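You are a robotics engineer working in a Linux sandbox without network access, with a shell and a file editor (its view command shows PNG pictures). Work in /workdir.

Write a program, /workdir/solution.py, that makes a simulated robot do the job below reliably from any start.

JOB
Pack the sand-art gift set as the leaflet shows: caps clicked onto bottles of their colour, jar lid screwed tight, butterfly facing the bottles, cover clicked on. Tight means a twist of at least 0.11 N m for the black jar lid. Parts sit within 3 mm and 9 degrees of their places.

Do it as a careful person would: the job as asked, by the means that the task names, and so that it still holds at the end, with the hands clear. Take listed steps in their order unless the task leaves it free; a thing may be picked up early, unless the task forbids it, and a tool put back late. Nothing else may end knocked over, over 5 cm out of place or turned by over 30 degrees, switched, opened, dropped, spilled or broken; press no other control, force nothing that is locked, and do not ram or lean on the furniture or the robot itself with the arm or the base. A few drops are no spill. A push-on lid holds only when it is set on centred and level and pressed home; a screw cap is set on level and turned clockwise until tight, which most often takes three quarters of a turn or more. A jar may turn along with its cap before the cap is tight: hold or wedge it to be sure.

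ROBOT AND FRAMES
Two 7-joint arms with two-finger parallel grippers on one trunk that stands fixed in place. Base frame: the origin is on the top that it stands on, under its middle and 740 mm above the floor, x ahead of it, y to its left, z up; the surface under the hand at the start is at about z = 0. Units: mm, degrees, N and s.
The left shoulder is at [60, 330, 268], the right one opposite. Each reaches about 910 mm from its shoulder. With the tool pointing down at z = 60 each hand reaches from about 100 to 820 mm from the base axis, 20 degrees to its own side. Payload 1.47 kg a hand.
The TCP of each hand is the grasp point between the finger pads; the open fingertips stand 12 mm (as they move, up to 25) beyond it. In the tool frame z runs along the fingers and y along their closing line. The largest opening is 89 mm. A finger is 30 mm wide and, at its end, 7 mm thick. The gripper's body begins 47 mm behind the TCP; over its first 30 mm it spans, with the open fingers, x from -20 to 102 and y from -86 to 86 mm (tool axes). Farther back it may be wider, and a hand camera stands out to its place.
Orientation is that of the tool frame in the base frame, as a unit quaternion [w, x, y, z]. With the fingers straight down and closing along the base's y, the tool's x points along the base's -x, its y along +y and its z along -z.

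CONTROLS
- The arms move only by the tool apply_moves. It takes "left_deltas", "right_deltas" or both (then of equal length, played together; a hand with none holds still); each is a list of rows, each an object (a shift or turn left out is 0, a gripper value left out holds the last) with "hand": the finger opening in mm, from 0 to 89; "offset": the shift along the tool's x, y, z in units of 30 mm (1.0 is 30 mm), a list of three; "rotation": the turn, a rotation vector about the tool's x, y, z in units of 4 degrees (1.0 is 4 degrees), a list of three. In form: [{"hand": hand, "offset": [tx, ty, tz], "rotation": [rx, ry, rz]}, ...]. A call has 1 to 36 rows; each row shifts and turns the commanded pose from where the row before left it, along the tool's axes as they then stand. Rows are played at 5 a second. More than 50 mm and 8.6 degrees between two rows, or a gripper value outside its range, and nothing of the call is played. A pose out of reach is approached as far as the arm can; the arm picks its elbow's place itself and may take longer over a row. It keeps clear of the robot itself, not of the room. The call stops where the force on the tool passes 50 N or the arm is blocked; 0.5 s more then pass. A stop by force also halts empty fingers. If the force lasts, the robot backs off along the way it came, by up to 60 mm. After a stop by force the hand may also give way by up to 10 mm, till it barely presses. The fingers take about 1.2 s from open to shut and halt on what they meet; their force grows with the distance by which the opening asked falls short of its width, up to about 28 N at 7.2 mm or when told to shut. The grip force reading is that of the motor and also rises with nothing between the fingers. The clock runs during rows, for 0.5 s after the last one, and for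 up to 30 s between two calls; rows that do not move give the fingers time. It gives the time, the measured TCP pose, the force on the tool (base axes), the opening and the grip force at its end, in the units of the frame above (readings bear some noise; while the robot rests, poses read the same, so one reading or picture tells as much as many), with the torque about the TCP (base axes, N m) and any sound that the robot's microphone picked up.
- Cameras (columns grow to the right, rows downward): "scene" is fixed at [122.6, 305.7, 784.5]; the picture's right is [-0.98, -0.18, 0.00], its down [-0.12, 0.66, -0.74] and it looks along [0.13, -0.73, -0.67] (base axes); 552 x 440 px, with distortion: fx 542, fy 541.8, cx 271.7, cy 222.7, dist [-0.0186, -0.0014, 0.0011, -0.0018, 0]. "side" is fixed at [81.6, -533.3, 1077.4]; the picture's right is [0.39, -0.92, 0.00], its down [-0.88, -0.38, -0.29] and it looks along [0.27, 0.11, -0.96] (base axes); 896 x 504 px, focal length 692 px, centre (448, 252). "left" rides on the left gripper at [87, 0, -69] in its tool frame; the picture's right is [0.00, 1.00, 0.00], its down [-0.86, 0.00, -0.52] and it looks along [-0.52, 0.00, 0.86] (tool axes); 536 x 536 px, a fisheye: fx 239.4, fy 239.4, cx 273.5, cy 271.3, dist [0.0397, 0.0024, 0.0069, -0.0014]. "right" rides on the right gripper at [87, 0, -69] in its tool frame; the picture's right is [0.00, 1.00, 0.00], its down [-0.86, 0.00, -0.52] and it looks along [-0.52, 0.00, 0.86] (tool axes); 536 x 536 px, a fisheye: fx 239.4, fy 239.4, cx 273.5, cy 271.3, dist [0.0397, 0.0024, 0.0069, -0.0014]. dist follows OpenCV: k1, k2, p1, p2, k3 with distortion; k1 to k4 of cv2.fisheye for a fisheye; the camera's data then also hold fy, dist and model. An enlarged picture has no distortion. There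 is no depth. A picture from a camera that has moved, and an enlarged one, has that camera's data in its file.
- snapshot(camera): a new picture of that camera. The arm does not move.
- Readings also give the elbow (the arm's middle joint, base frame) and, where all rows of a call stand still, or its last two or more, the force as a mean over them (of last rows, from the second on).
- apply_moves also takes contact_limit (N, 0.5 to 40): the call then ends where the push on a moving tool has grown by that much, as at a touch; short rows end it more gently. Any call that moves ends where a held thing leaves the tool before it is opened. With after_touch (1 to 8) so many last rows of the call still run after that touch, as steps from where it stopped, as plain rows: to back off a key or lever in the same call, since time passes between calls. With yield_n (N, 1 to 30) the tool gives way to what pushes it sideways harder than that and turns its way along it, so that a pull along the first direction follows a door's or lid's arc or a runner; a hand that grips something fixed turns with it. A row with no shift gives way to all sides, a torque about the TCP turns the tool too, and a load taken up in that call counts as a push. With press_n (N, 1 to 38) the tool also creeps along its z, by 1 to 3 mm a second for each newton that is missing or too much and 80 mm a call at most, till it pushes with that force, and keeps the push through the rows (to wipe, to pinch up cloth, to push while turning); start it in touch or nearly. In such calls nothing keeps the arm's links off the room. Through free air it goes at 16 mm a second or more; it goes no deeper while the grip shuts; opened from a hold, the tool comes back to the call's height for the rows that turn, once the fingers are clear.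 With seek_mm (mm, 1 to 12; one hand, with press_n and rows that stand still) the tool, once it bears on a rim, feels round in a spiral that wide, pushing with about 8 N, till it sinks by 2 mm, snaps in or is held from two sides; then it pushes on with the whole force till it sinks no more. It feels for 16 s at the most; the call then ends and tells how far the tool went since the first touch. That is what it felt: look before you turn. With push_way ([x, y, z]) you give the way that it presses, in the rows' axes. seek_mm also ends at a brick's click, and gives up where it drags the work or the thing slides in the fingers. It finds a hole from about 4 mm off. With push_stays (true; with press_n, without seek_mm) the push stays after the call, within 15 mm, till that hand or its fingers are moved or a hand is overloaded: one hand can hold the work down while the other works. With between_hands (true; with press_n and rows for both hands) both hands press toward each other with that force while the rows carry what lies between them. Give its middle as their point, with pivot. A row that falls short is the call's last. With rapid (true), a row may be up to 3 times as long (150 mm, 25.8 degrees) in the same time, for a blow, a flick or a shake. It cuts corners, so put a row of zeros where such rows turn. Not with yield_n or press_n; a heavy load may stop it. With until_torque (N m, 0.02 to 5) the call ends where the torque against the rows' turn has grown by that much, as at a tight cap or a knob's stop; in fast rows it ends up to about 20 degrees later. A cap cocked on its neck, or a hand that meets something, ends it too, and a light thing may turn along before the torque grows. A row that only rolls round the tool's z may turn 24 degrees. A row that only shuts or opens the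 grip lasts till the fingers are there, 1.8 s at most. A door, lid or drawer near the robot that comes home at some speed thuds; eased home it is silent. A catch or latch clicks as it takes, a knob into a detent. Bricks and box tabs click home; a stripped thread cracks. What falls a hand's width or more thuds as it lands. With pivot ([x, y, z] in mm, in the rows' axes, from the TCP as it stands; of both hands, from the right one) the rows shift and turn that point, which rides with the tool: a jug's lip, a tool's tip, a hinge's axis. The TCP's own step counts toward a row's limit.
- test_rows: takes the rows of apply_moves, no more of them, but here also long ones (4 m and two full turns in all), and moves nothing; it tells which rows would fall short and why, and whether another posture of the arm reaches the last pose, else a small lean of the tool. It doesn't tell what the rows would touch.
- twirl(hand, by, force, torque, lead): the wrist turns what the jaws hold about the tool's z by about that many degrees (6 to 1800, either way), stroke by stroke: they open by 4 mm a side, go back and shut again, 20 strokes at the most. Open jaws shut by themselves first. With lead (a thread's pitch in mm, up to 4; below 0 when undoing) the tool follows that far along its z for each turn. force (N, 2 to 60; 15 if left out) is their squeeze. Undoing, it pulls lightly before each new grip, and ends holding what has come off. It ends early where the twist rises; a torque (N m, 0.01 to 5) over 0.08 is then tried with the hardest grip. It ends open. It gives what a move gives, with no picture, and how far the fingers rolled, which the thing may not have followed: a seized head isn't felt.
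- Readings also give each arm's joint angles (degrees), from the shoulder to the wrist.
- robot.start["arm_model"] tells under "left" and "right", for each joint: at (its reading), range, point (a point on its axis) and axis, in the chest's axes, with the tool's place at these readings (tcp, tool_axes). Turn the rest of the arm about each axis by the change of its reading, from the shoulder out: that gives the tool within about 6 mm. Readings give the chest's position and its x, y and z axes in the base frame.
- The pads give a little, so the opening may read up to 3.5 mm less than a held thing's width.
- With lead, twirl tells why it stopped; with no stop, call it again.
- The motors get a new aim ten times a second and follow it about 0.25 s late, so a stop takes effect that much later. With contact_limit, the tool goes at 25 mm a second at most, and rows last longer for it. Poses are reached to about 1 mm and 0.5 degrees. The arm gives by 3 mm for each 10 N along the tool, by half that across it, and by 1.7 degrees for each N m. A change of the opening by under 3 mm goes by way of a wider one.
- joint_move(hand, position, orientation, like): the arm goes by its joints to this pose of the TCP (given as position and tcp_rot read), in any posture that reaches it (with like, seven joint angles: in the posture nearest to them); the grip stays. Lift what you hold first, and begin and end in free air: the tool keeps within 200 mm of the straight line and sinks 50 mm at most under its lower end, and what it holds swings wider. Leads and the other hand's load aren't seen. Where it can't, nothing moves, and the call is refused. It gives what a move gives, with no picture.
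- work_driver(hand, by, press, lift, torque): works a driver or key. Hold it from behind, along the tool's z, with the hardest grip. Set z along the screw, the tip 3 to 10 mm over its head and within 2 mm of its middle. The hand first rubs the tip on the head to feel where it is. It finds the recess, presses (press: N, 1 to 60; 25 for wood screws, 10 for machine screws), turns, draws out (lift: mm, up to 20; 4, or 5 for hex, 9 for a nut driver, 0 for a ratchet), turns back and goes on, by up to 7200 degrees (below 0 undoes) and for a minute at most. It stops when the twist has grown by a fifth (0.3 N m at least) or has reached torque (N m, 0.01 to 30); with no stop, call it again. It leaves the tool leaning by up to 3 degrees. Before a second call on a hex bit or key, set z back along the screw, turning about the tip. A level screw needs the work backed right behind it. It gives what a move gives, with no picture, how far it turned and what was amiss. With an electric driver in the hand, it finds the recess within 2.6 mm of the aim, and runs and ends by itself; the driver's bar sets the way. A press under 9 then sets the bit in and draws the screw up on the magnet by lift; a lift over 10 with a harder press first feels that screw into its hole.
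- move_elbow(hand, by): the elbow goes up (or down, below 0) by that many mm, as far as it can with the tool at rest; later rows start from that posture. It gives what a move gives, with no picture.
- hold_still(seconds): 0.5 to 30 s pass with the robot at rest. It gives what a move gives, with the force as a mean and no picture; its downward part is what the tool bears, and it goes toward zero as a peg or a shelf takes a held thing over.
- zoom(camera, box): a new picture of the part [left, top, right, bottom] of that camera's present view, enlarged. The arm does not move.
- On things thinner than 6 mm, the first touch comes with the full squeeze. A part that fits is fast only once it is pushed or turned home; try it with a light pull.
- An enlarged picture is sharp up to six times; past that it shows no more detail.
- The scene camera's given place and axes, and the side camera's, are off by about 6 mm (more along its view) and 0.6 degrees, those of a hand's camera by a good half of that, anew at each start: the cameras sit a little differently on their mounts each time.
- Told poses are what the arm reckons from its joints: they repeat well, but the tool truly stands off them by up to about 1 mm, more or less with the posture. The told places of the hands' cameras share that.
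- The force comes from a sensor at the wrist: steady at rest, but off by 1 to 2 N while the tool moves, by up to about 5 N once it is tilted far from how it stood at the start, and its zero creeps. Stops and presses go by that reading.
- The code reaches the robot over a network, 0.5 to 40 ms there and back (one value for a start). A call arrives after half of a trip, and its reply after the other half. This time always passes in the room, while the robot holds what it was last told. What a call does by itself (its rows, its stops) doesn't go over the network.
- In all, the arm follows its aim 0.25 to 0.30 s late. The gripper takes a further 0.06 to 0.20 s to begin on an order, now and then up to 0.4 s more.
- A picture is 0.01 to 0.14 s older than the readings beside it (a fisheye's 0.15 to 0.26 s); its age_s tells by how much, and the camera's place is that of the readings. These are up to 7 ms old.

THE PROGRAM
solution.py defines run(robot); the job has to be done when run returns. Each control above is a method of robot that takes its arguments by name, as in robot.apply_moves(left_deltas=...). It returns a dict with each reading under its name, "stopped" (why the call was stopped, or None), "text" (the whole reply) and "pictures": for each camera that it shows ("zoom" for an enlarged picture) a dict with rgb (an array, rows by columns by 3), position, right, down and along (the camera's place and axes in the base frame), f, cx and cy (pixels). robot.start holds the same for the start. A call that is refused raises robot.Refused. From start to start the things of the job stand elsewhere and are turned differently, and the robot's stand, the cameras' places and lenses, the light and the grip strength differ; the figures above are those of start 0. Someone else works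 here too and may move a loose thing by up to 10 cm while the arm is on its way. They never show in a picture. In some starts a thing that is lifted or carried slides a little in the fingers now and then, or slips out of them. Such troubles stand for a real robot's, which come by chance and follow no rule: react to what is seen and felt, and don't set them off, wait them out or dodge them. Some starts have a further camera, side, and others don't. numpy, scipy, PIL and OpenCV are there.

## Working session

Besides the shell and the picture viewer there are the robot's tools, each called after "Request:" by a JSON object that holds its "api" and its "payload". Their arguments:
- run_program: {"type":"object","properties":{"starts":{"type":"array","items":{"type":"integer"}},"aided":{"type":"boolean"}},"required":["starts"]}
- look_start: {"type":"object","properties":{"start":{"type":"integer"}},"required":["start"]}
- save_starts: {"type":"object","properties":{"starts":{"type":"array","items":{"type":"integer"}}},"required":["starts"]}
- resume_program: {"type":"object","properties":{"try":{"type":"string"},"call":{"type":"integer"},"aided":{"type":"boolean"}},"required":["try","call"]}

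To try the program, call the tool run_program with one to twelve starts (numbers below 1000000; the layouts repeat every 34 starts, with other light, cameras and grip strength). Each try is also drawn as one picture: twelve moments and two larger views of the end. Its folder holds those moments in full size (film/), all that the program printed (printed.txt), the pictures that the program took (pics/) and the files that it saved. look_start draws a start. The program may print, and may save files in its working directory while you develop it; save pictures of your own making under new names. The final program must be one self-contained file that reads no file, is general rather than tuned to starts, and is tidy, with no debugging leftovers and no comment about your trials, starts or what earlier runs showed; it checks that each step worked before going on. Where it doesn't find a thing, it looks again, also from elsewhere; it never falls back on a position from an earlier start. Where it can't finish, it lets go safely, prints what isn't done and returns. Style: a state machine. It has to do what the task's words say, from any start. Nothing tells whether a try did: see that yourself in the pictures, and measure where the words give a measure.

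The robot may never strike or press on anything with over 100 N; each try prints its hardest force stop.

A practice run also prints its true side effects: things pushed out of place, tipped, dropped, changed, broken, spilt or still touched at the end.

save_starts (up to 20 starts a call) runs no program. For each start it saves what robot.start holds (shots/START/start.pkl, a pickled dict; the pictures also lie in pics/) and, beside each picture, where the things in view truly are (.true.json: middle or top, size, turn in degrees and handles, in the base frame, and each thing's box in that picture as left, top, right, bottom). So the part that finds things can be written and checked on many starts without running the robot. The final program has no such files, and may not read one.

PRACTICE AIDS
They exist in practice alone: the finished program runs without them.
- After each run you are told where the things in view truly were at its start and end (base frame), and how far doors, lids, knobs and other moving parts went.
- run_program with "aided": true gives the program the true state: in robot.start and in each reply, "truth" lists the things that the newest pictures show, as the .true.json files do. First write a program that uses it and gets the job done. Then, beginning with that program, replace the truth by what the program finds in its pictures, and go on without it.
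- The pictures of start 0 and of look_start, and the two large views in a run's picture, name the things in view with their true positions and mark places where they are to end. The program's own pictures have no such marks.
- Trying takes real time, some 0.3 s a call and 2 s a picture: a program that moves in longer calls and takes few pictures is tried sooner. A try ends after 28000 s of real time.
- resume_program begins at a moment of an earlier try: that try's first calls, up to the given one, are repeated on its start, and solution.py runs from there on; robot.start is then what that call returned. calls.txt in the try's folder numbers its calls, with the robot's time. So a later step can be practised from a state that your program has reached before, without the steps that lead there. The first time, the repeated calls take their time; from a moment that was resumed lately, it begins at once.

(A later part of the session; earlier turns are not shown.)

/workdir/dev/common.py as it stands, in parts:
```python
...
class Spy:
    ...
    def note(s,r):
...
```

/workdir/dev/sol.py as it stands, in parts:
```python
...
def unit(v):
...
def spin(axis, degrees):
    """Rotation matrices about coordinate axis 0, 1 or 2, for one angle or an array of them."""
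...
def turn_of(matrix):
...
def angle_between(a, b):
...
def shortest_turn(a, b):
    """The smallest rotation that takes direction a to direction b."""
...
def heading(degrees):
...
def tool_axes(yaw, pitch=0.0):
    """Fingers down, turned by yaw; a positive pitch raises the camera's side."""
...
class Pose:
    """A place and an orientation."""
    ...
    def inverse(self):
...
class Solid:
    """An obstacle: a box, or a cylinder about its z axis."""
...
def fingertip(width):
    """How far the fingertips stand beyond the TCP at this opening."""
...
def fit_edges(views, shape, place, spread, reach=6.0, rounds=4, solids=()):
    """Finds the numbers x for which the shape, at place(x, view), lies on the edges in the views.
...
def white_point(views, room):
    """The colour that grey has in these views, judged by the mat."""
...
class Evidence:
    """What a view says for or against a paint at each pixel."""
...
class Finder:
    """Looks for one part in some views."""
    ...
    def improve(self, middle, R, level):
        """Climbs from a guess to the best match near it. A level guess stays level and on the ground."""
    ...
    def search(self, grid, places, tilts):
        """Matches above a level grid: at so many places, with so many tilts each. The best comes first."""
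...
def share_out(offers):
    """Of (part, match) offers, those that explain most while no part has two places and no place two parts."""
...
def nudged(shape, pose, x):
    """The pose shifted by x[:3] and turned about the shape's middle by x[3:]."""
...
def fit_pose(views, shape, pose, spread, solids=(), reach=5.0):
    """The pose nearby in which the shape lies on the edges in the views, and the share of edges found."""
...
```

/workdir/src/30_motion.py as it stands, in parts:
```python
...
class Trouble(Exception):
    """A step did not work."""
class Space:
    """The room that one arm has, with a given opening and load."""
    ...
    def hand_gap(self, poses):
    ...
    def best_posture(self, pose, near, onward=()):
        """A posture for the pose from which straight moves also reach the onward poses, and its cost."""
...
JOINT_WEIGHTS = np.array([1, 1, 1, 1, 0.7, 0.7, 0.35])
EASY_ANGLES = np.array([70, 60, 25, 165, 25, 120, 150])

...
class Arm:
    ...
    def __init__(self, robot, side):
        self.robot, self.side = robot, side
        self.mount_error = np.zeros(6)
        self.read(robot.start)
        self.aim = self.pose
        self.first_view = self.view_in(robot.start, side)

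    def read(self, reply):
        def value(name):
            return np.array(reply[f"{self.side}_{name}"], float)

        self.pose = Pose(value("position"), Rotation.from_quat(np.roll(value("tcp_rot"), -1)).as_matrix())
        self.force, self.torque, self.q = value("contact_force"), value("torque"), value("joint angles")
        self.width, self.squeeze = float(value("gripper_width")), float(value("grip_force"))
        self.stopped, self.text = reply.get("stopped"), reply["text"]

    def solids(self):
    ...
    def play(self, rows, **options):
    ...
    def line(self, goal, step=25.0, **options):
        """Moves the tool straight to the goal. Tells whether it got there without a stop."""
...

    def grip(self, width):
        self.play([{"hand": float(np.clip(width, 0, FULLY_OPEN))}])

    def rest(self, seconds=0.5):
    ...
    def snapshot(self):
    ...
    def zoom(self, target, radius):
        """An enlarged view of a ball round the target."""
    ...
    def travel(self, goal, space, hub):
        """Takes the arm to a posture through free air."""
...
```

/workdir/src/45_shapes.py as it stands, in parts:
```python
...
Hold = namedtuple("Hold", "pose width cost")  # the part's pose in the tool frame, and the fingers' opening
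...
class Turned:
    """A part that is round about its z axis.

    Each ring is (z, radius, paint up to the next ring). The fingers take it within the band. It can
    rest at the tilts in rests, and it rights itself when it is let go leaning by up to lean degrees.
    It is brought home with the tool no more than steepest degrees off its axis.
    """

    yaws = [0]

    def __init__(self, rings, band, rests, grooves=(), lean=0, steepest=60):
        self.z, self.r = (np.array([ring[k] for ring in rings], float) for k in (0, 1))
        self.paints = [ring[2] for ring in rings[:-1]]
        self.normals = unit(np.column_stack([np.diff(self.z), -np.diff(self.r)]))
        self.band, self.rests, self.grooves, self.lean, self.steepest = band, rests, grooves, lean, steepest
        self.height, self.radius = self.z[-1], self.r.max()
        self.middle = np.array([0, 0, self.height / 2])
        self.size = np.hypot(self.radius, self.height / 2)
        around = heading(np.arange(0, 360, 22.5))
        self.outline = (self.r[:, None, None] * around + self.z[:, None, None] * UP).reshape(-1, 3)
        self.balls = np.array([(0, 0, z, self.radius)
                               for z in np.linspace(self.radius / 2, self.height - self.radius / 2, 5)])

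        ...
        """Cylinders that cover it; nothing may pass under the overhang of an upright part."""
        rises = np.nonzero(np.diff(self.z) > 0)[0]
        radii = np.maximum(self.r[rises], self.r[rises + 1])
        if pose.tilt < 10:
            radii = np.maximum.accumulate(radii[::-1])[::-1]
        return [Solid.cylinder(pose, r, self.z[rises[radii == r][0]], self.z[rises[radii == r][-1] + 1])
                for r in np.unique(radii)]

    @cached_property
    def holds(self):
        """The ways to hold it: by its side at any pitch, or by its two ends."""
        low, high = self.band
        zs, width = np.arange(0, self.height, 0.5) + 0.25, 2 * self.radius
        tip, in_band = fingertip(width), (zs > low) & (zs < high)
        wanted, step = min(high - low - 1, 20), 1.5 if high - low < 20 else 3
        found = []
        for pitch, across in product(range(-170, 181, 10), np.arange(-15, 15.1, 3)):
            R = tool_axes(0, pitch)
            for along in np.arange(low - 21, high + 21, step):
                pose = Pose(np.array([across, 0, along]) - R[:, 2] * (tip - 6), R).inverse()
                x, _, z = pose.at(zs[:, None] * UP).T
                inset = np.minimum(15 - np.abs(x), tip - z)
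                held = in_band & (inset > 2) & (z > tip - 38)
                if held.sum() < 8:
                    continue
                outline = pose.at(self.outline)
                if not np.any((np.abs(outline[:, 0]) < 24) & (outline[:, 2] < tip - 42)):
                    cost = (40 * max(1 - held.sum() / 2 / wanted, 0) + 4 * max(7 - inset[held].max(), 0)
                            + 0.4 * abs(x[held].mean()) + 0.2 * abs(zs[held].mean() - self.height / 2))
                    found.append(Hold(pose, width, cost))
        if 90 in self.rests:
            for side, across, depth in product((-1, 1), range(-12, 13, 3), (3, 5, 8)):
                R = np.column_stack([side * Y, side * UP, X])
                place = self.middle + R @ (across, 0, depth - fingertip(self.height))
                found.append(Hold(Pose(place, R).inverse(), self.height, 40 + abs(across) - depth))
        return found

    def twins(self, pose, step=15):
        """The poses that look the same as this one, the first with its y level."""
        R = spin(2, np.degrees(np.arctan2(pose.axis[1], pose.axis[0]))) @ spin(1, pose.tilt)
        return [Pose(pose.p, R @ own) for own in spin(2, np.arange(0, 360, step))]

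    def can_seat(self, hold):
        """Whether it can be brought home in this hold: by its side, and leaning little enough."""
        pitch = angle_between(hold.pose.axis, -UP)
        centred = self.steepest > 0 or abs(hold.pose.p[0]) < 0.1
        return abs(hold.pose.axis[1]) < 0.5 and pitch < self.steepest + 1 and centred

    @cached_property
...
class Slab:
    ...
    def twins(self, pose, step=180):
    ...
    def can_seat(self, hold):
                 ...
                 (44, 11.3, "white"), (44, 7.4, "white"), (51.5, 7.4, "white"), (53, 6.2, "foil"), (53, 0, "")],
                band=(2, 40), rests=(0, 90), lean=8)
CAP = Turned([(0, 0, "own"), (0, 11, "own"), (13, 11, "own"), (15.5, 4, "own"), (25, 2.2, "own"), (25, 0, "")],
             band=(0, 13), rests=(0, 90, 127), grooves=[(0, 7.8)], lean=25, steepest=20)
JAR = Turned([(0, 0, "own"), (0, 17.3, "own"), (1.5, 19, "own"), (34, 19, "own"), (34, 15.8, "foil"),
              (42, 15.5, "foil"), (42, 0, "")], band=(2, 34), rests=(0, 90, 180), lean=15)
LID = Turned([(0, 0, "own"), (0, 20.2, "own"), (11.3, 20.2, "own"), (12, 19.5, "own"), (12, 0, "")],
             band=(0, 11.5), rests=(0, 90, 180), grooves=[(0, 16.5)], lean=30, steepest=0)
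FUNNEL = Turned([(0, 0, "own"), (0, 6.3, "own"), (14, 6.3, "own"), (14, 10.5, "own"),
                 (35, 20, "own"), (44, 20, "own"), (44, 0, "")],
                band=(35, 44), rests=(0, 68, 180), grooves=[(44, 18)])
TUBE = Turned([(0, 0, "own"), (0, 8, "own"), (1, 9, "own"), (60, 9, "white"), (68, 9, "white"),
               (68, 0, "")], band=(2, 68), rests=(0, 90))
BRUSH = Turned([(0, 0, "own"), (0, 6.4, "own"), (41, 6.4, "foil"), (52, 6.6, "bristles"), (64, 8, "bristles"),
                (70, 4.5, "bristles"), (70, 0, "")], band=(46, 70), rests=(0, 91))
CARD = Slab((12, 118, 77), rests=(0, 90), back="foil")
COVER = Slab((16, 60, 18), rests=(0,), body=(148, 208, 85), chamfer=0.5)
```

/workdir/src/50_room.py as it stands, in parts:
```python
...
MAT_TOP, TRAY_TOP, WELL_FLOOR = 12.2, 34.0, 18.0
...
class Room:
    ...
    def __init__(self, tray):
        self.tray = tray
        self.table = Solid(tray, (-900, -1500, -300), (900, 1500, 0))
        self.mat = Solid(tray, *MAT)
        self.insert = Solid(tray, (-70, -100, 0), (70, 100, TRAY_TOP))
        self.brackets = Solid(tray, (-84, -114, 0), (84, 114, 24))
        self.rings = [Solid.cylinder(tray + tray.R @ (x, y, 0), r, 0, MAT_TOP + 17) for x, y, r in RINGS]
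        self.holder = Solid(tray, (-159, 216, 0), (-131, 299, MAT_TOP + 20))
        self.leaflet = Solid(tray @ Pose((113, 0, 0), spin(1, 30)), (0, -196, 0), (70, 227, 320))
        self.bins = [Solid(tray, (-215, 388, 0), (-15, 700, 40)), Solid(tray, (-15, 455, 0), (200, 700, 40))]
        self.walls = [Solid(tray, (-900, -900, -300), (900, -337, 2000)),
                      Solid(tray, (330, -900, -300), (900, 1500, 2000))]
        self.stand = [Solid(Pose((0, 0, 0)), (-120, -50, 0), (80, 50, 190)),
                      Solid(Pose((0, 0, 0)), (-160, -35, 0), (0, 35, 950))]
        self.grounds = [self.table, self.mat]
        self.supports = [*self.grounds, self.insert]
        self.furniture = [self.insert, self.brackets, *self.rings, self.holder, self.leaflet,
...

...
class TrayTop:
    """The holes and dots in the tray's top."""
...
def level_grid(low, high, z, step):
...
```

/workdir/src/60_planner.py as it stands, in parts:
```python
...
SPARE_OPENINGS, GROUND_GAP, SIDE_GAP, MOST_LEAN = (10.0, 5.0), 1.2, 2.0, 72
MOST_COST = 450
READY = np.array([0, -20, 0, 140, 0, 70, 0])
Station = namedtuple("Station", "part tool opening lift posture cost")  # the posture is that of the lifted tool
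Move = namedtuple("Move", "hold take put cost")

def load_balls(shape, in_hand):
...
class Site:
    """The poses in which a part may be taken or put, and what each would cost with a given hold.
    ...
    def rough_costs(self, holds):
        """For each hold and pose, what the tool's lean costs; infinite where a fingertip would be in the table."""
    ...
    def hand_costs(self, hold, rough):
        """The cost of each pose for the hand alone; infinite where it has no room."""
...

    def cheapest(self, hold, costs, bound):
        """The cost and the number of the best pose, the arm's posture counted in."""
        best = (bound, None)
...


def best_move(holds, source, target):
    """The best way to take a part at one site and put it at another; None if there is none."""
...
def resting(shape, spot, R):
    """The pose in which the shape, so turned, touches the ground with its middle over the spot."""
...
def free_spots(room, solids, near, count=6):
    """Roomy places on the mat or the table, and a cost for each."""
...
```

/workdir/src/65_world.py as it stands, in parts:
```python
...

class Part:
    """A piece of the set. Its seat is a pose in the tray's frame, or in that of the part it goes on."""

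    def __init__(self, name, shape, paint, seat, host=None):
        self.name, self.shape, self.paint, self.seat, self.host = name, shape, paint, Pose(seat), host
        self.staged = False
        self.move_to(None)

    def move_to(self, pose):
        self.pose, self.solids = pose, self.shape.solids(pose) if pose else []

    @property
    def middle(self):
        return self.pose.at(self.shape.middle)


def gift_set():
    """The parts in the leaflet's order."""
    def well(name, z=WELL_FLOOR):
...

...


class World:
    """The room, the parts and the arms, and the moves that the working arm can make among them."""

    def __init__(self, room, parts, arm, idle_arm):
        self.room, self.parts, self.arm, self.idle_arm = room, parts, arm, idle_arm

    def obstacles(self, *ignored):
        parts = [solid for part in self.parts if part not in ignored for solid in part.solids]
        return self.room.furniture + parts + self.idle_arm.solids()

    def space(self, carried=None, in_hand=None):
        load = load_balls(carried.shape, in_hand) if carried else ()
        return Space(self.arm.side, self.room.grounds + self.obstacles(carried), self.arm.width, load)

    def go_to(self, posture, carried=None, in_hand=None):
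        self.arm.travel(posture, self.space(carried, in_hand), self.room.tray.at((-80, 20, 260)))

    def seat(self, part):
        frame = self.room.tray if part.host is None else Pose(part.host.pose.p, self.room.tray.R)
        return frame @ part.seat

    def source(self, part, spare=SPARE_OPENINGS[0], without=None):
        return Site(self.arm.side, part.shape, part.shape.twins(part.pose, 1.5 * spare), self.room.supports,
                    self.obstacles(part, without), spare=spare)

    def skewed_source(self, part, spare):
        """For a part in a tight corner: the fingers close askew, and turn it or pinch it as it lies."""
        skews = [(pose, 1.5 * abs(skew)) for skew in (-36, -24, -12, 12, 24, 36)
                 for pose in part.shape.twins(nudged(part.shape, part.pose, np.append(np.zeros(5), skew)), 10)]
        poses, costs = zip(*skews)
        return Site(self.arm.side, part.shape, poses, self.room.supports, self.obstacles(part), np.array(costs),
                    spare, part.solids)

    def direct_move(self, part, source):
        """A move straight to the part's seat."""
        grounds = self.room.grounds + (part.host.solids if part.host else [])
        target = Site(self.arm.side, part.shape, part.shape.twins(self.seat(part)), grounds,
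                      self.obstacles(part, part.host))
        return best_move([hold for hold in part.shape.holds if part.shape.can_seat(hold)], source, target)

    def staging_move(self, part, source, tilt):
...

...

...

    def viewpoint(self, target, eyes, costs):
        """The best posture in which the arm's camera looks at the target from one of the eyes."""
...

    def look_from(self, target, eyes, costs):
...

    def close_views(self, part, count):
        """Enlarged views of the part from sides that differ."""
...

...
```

```bash
cd /workdir && cp -r src /tmp/src_before_sm && python3 - <<'EOF'
import re
def sub(path, old, new, count=1):
    s=open(path).read()
    assert old in s, (path, old)
    open(path,'w').write(s.replace(old,new,count))

# ---- shapes: a second, thinner band
sub('src/45_shapes.py','''    Each ring is (z, radius, paint up to the next ring). The fingers take it within the band. It can
    rest at the tilts in rests, and it rights itself when it is let go leaning by up to lean degrees.
    It is brought home with the tool no more than steepest degrees off its axis.
''','''    Each ring is (z, radius, paint up to the next ring). The fingers take it within a band (z, z,
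    width), best the first. It can rest at the tilts in rests, and it rights itself when it is let go
    leaning by up to lean degrees. It is brought home with the tool up to steepest degrees off its axis.
''')
sub('src/45_shapes.py','def __init__(self, rings, band, rests,','def __init__(self, rings, bands, rests,')
sub('src/45_shapes.py','self.band, self.rests, self.grooves, self.lean, self.steepest = band, rests,','self.bands, self.rests, self.grooves, self.lean, self.steepest = bands, rests,')
s=open('src/45_shapes.py').read()
a=s.index('    @cached_property\n    def holds(self):\n        """The ways to hold it: by its side')
b=s.index('    def twins(self, pose, step=15):')
s=s[:a]+'''    @cached_property
    def holds(self):
        """The ways to hold it: by its side at any pitch, or by its two ends."""
        found = [hold._replace(cost=hold.cost + 30 * k)
                 for k, band in enumerate(self.bands) for hold in self.side_holds(*band)]
        if 90 in self.rests:
            for side, across, depth in product((-1, 1), range(-12, 13, 3), (3, 5, 8)):
                R = np.column_stack([side * Y, side * UP, X])
                place = self.middle + R @ (across, 0, depth - fingertip(self.height))
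                found.append(Hold(Pose(place, R).inverse(), self.height, 40 + abs(across) - depth))
        return found

    def side_holds(self, low, high, width):
        zs, tip = np.arange(low + 0.25, high, 0.5), fingertip(width)
        wanted, step = min(high - low - 1, 20), 1.5 if high - low < 20 else 3
        for pitch, across in product(range(-170, 181, 10), np.arange(-15, 15.1, 3)):
            R = tool_axes(0, pitch)
            for along in np.arange(low - 21, high + 21, step):
                pose = Pose(np.array([across, 0, along]) - R[:, 2] * (tip - 6), R).inverse()
                x, _, z = pose.at(zs[:, None] * UP).T
                inset = np.minimum(15 - np.abs(x), tip - z)
                held = (inset > 2) & (z > tip - 38)
                if held.sum() < 8:
                    continue
                sideways, wide, deep = np.abs(pose.at(self.outline).T - [[0], [0], [-100]]) - [[0], [0], [100]]
                in_palm = (sideways < 24) & (deep < tip - 42)
                in_fingers = (sideways < 16) & (wide > width / 2 + 1.5) & (deep < tip + 1)
                if not np.any(in_palm | in_fingers):
                    yield Hold(pose, width, 40 * max(1 - held.sum() / 2 / wanted, 0) + 4 * max(7 - inset[held].max(), 0)
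                               + 0.4 * abs(x[held].mean()) + 0.2 * abs(zs[held].mean() - self.height / 2))

'''+s[b:]
s=s.replace('''                sideways, wide, deep = np.abs(pose.at(self.outline).T - [[0], [0], [-100]]) - [[0], [0], [100]]
                in_palm = (sideways < 24) & (deep < tip - 42)
                in_fingers = (sideways < 16) & (wide > width / 2 + 1.5) & (deep < tip + 1)
''','''                sideways, wide, deep = pose.at(self.outline).T
                in_palm = (abs(sideways) < 24) & (deep < tip - 42)
                in_fingers = (abs(sideways) < 16) & (abs(wide) > width / 2 + 1.5) & (deep < tip + 1)
''')
s=s.replace('''        """Whether it can be brought home in this hold: by its side, and leaning little enough."""
        pitch = angle_between(hold.pose.axis, -UP)
        centred = self.steepest > 0 or abs(hold.pose.p[0]) < 0.1
        return abs(hold.pose.axis[1]) < 0.5 and pitch < self.steepest + 1 and centred
''','''        """Whether it can be brought home in this hold: by its first band, and leaning little enough."""
        return hold.width == self.bands[0][2] and angle_between(hold.pose.axis, -UP) < self.steepest + 1
''')
s=s.replace('band=(2, 40)','bands=[(2, 40, 28)]').replace('band=(0, 13), rests=(0, 90, 127), grooves=[(0, 7.8)], lean=25, steepest=20)','bands=[(0, 13, 22), (16, 25, 6.5)], rests=(0, 90, 127), grooves=[(0, 7.8)], lean=25, steepest=20)')
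s=s.replace('band=(2, 34)','bands=[(2, 34, 38)]').replace('band=(0, 11.5)','bands=[(0, 11.5, 40.4)]').replace('lean=30, steepest=0','lean=30, steepest=20').replace('band=(35, 44)','bands=[(35, 44, 40)]').replace('band=(2, 68)','bands=[(2, 68, 18)]').replace('band=(46, 70)','bands=[(46, 70, 16)]')
open('src/45_shapes.py','w').write(s)

sub('src/30_motion.py','self.stopped, self.text = reply.get("stopped"), reply["text"]','self.stopped, self.text = reply.get("stopped"), reply["text"]\n        self.sounds += str(reply.get("heard") or "")')
sub('src/30_motion.py','        self.mount_error = np.zeros(6)\n','        self.mount_error, self.sounds = np.zeros(6), ""\n')
sub('src/30_motion.py','''    def grip(self, width):''','''    def place(self, goal):
        """Moves the tool to the goal, and makes up for what it falls short."""
        if not self.line(goal):
            raise Trouble("the hand was stopped in free air")
        miss = goal.p - self.pose.p
        if np.linalg.norm(miss) > 0.25:
            self.line(goal + miss)
            self.aim = goal

    def lower(self, goal, force, step=3.0):
        """Lowers the tool toward the goal till it meets this force. Tells how far short it stopped."""
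        self.line(goal, step, contact_limit=force)
        return self.pose.p[2] - goal.p[2]

    def press(self, force, rows=({},) * 5, **options):
        """Pushes straight down while the rows are played, and eases off. Gives the twist that it met."""
        self.play(list(rows), press_n=force, push_way=(-UP @ self.pose.R).tolist(), **options)
        twist, give = self.torque[2], self.force @ self.pose.R * GIVE
        self.play([{"offset": (give / 30).tolist()}])
        self.aim = self.pose
        return twist

    def grip(self, width):''')
sub('src/30_motion.py','EASY_ANGLES = ','GIVE = np.array([0.15, 0.15, 0.3])  # mm for each newton on the tool\nEASY_ANGLES = ')

# ---- planner
sub('src/60_planner.py','''    def cheapest(self, hold, costs, bound):''','''    def best_station(self, hold):
        i = self.cheapest(hold, self.hand_costs(hold, self.rough_costs([hold])[0]), MOST_COST)[1]
        station = None if i is None else self.station(hold, i)
        return station if station and station.posture is not None else None

    def cheapest(self, hold, costs, bound):''')
EOF
python3 - <<'EOF'
p='/workdir/src/65_world.py'
s=open(p).read()
a=s.index('class Part:'); b=s.index('def gift_set')
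s=s[:a]+'''class Part:
    """A piece of the set. Its seat is a pose in the tray's frame, or in that of the part it goes on."""

    def __init__(self, name, shape, paint, seat, host=None):
        self.name, self.shape, self.paint, self.seat, self.host = name, shape, paint, Pose(seat), host
        self.packed = self.fastened = self.staged = False
        self.tries, self.not_at = 0, []
        self.move_to(None)

    def move_to(self, pose, exact=False):
        self.pose, self.exact, self.solids = pose, exact, self.shape.solids(pose) if pose else []

    @property
    def middle(self):
        return self.pose.at(self.shape.middle)


'''+s[b:]
a=s.index('class World:'); b=s.index('    def viewpoint(')
s=s[:a]+'''class World:
    """The room, the parts and the arms, and the moves that the working arm can make among them."""

    def __init__(self, room, parts, arm, idle_arm):
        self.room, self.parts, self.arm, self.idle_arm = room, parts, arm, idle_arm

    def obstacles(self, *ignored):
        """What stands on the ground. While a part is lost, it may be anywhere."""
        parts = [solid for part in self.parts if part not in ignored for solid in part.solids]
        unknown = [self.room.work_area] * any(part.pose is None for part in self.parts)
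        return self.room.furniture + parts + unknown + self.idle_arm.solids()

    def space(self, carried=None, hold=None):
        load = load_balls(carried.shape, hold.pose) if hold else ()
        return Space(self.arm.side, self.room.grounds + self.obstacles(carried), self.arm.width, load)

    def go_to(self, posture, carried=None, hold=None):
        self.arm.travel(posture, self.space(carried, hold), self.room.tray.at((-80, 20, 260)))

    def seat(self, part):
        frame = self.room.tray if part.host is None else Pose(part.host.pose.p, self.room.tray.R)
        return frame @ part.seat

    def off_seat(self, part):
        """How far a part is from its seat: sideways, upward and in degrees."""
        seat = self.seat(part)
        shift = part.pose.p - seat.p
        turned = min(np.linalg.norm(turn_of(part.pose.R @ twin.R.T)) for twin in part.shape.twins(seat, 2))
        return np.linalg.norm(shift[:2]), shift[2], turned

    def source(self, part, spare=SPARE_OPENINGS[0]):
        return Site(self.arm.side, part.shape, part.shape.twins(part.pose, 1.5 * spare), self.room.supports,
                    self.obstacles(part), spare=spare)

    def skewed_source(self, part, spare):
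        """For a part in a tight corner: the fingers close askew, and turn it or pinch it as it lies."""
        skews = [(pose, 1.5 * abs(skew)) for skew in (-36, -24, -12, 12, 24, 36)
                 for pose in part.shape.twins(nudged(part.shape, part.pose, np.append(np.zeros(5), skew)), 10)]
        poses, costs = zip(*skews)
        return Site(self.arm.side, part.shape, poses, self.room.supports, self.obstacles(part), np.array(costs),
                    spare, part.solids)

    def home(self, part):
        grounds = self.room.grounds + (part.host.solids if part.host else [])
        return Site(self.arm.side, part.shape, part.shape.twins(self.seat(part)), grounds,
                    self.obstacles(part, part.host))

    def stage(self, part, tilt):
        """Roomy places to leave the part at this tilt; if lying, then handy to be stood up."""
        solids, poses, costs = self.obstacles(part), [], []
        space = Space(self.arm.side, self.room.grounds + solids, 40)
        for (spot, cost), yaw in product(free_spots(self.room, solids, part.pose.p), range(0, 360, 30)):
            pose = resting(part.shape, spot, spin(2, yaw) @ spin(1, tilt))
            poses += part.shape.twins(pose, 180) if tilt else [pose]
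            if tilt > 45:
                righting = Pose(spot + 45 * UP, tool_axes(yaw, 55))
                cost += min(space.best_posture(righting, READY)[1], 100)
                cost += 5 * max(15 - space.hand_gap([righting])[0], 0)
            costs += [cost] * (len(poses) - len(costs))
        if not poses:
            raise Trouble(f"no room to put the {part.name} down")
        return Site(self.arm.side, part.shape, poses, self.room.grounds, solids, np.array(costs) - min(costs))

    def best_from(self, source, part):
        """The best move from the source: to the part's seat, or to where it is easier to take."""
        shape, tilt = part.shape, part.pose.tilt
        holds = [hold for hold in shape.holds if shape.can_seat(hold)]
        best = best_move(holds, source, self.home(part)) if part.host is None or tilt < 10 else None
        best, least = (best._replace(seats=True), best.cost) if best else (None, np.inf)
        goals = [(50, 0)] + [(80, shape.lean)] * (tilt > shape.lean > 0)
        goals += [(150 if rest > tilt - 15 else 100, rest) for rest in shape.rests[1:] if rest < tilt + 15]
        for extra, goal in goals:
            extra += 300 * (part.staged and abs(goal - tilt) < 15)
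            move = best_move(shape.holds, source, self.stage(part, goal)) if least > extra + 80 else None
            if move and move.cost + extra < least:
                best, least = move, move.cost + extra
        return best

    def rescue(self, part):
        """A move that gets a part out of a tight corner."""
        stage = self.stage(part, min(part.shape.rests, key=lambda tilt: abs(tilt - part.pose.tilt)))
        moves = [best_move(part.shape.holds, self.skewed_source(part, spare), stage) for spare in (7.0, 13.0)]
        return min(filter(None, moves), key=lambda move: move.cost, default=None)

    def plan(self, part):
        for spare in SPARE_OPENINGS:
            move = self.best_from(self.source(part, spare), part)
            if move:
                return move
        return self.rescue(part)

    def plan_put(self, part, hold, may_seat):
        """The rest of a move for a part that is in the hand already."""
        if may_seat and part.shape.can_seat(hold):
            station = self.home(part).best_station(hold)
            if station:
                return Move(hold, None, station, station.cost, True)
        for tilt in part.shape.rests:
            station = self.stage(part, tilt).best_station(hold)
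            if station:
                return Move(hold, None, station, station.cost, False)
        raise Trouble(f"no way to put the {part.name} down")

'''+s[b:]
open(p,'w').write(s)
p='/workdir/src/60_planner.py'
s=open(p).read()
s=s.replace('Move = namedtuple("Move", "hold take put cost")','Move = namedtuple("Move", "hold take put cost seats", defaults=[False])')
open(p,'w').write(s)
p='/workdir/src/50_room.py'
s=open(p).read()
s=s.replace('''        self.grounds = [self.table''','''        self.work_area = Solid(tray, (-330, -340, 0), (200, 400, 120))
        self.grounds = [self.table''')
open(p,'w').write(s)
EOF
cat > /workdir/src/70_scout.py <<'EOF'
# ---------------------------------------------------------------- keeping track of the parts

LOOKOUTS = np.array([  # the camera's place and what it looks at, in the tray's frame
    [(-40, 0, 330), (0, 0, 0)], [(-60, 210, 330), (-20, 240, 0)], [(-190, 280, 310), (-240, 290, 0)],
    [(-170, 50, 310), (-230, 40, 0)], [(-200, -200, 310), (-290, -220, 0)],
    [(-40, -210, 310), (-30, -220, 0)], [(110, -255, 300), (170, -270, 0)]], float)
TRAY_LOOKOUTS = np.array([*([80 * heading(bearing) + 230 * UP, TRAY_TOP * UP] for bearing in (250, 180, 110)),
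                          *LOOKOUTS[[0, 1, 3, 5]]])
LEVELS = (0, MAT_TOP, WELL_FLOOR, TRAY_TOP)


class Scout:
    """Finds the parts with the working arm's camera."""

    def __init__(self, world):
        self.world, self.arm, self.white, self.surveys = world, world.arm, None, 0

    def go_to_lookout(self, eye, target):
        shifts = np.array(list(product((0, 40), (0, 40), (0, 30))))
        tray = self.world.room.tray
        self.world.look_from(tray.at(target), tray.at(eye + shifts), np.linalg.norm(shifts, axis=1))

    def tray_views(self, lookouts):
        views = []
        for eye, target in lookouts:
            self.go_to_lookout(eye, target)
            views.append(self.arm.zoom(self.world.room.tray.at(TRAY_TOP * UP), 115))
        return views

    def evidence(self, views):
        return [Evidence(view, self.white) for view in views]

    def finder(self, part, evidence):
        others = [(other.paint, solid) for other in self.world.parts if other is not part
                  for solid in (other.solids[:1] if other.shape is COVER else other.solids)]
        return Finder(part, evidence, self.world.room.painted + others, self.world.room)

    def screens(self, part):
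        """What may hide the part's edges."""
        others = [solid for other in self.world.parts if other is not part for solid in other.solids]
        return self.world.room.furniture + [self.world.room.mat] + others

    def survey(self):
        """Looks over the whole work place, each time from other places, and finds the loose parts anew."""
        room, loose = self.world.room, [part for part in self.world.parts if not part.packed]
        shift, views = 45 * heading(100 * self.surveys) * (self.surveys > 0), []
        self.surveys += 1
        for eye, target in LOOKOUTS:
            self.go_to_lookout(eye + shift, target)
            views.append(self.arm.snapshot())
            for part in loose:
                part.move_to(None)
        self.white = white_point(views, room)
        evidence, grid = self.evidence(views), room.tray.at(level_grid((-400, -335), (280, 400), 0, 5))
        for kind in (Slab, Turned):
            offers = [(part, match) for part in loose if isinstance(part.shape, kind)
                      for match in self.offers(part, evidence, grid)]
            for part, match in share_out(offers).items() if offers else ():
                part.move_to(match.pose)

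    def offers(self, part, evidence, grid):
        """Where the part may be. A place counts for little once a close look has not found it there."""
        finder = self.finder(part, evidence)
        matches = finder.search(grid, 10, 2)
        if part.host is None or part.host.packed:
            matches.append(finder.match(self.world.seat(part)))
        for match in matches:
            middle = match.pose.at(part.shape.middle)
            misses = sum(np.linalg.norm(middle - place) < 20 for place in part.not_at)
            if match.share > 0.05:
                yield match._replace(score=match.score * 0.1 ** misses)

    def inspect(self, part):
        """Pins the part's pose down from close by. Tells whether it is there."""
        shape, screens, ground = part.shape, self.screens(part), self.world.room.tray.p[2]
        views = self.world.close_views(part, 2)
        finder = self.finder(part, self.evidence(views))
        matches = finder.search(part.middle * [1, 1, 0] + level_grid((-24, -24), (24, 24), 0, 4), 1, 4)
        fits = [fit_pose(views, shape, guess, ANY_WAY, screens, reach)
                for guess in [part.pose] + [match.pose for match in matches] for reach in (5, 2.2)]
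        pose, edges = max(fits, key=lambda fit: fit[1] + finder.match(fit[0]).share)
        paint = finder.match(pose).share
        note("inspect", part, pose, edges=edges, paint=paint)
        if edges < 0.3 or paint < 0.05 or edges + paint < 0.7:
            part.not_at.append(part.middle)
            return False
        at_rest = settled(shape, pose, ground)
        if at_rest:
            pose = fit_pose(views, shape, at_rest, ON_LEVEL, screens, 2.2)[0]
        part.move_to(pose, exact=True)
        note("settled", part, pose)
        return True

    def refit(self, part, spread):
        """The part's pose as it shows from where the hand stands; None if it is not there."""
        self.arm.rest()
        view = self.arm.zoom(part.middle, part.shape.size + 18)
        pose, edges = fit_pose([view], part.shape, part.pose, spread, self.screens(part), 3.5)
        paint = self.finder(part, self.evidence([view])).match(pose).share
        note("refit", part, pose, edges=edges, paint=paint, shift=pose.at(part.shape.middle) - part.middle)
        return None if paint < -0.1 else pose if edges > 0.35 else part.pose

    def gone(self, parts, views):
        """Those of the parts that the views show not to be where they were."""
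        evidence = self.evidence(views)
        shares = [self.finder(part, evidence).improve(part.middle, part.pose.R, part.pose.tilt < 1).share
                  for part in parts]
        note("gone", None, None, shares={part.name: round(float(share), 2) for part, share in zip(parts, shares)})
        return [part for part, share in zip(parts, shares) if share < -0.25]

    def in_hand(self, part, hold, view):
        """The hold as the view shows it: the part may have slid down, or swung between the fingers."""
        down = unit(-UP @ view.tool.R * [1, 0, 1])
        pads = Pose((0, 0, fingertip(hold.width) - 7))

        def slid(x):
            shift = x[0] * down + x[1] * np.cross(Y, down) + x[2] * Y
            return (pads + shift) @ Pose((0, 0, 0), spin(1, x[3]) @ spin(0, x[4])) @ pads.inverse() @ hold.pose

        fits = []
        for slide, swing in product((0, 6, 12), (0, -14, 14)):
            guess = np.array([slide, 0, 0, swing, 0])
            x, share = fit_edges([view], part.shape, lambda x, _: view.tool @ slid(guess + x), [3, 0.4, 0.2, 4, 0.3], 4)
            fits.append((share - 0.12 * np.any(guess), guess + x))
        share, x = max(fits, key=lambda fit: fit[0])
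        note("in hand", part, view.tool @ slid(x), share=share, x=x)
        return hold._replace(pose=slid(x)) if share > 0.25 else hold

    def seat_shift(self, part, hold, view):
        """How far the part's seat shows off its reckoned place, as the arm stands."""
        screens = self.screens(part.host or part) + part.shape.solids(view.tool @ hold.pose)
        screens = [solid for solid in screens if solid is not self.world.room.insert]
        shape, pose = (part.host.shape, part.host.pose) if part.host else (TrayTop(), self.world.room.tray)
        x, share = fit_edges([view], shape, lambda x, _: pose + (*x, 0), [1, 1], 2.5, solids=screens)
        note("seat", None, None, share=share, x=x)
        return np.append(x, 0) * (share > 0.35)


def settled(shape, pose, ground):
    """The pose at rest on something level, if it is nearly that."""
    tilt = min(shape.rests, key=lambda rest: abs(rest - pose.tilt))
    axis = spin(2, np.degrees(np.arctan2(pose.axis[1], pose.axis[0]))) @ spin(1, tilt) @ UP
    middle, R = pose.at(shape.middle), shortest_turn(pose.axis, axis) @ pose.R
    rests = [resting(shape, np.append(middle[:2], ground + level), R) for level in LEVELS]
    nearest = min(rests, key=lambda rest: abs(rest.at(shape.middle)[2] - middle[2]))
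    return nearest if abs(tilt - pose.tilt) < 11 and abs(nearest.at(shape.middle)[2] - middle[2]) < 3 else None
EOF
```

```text
(no output)
```

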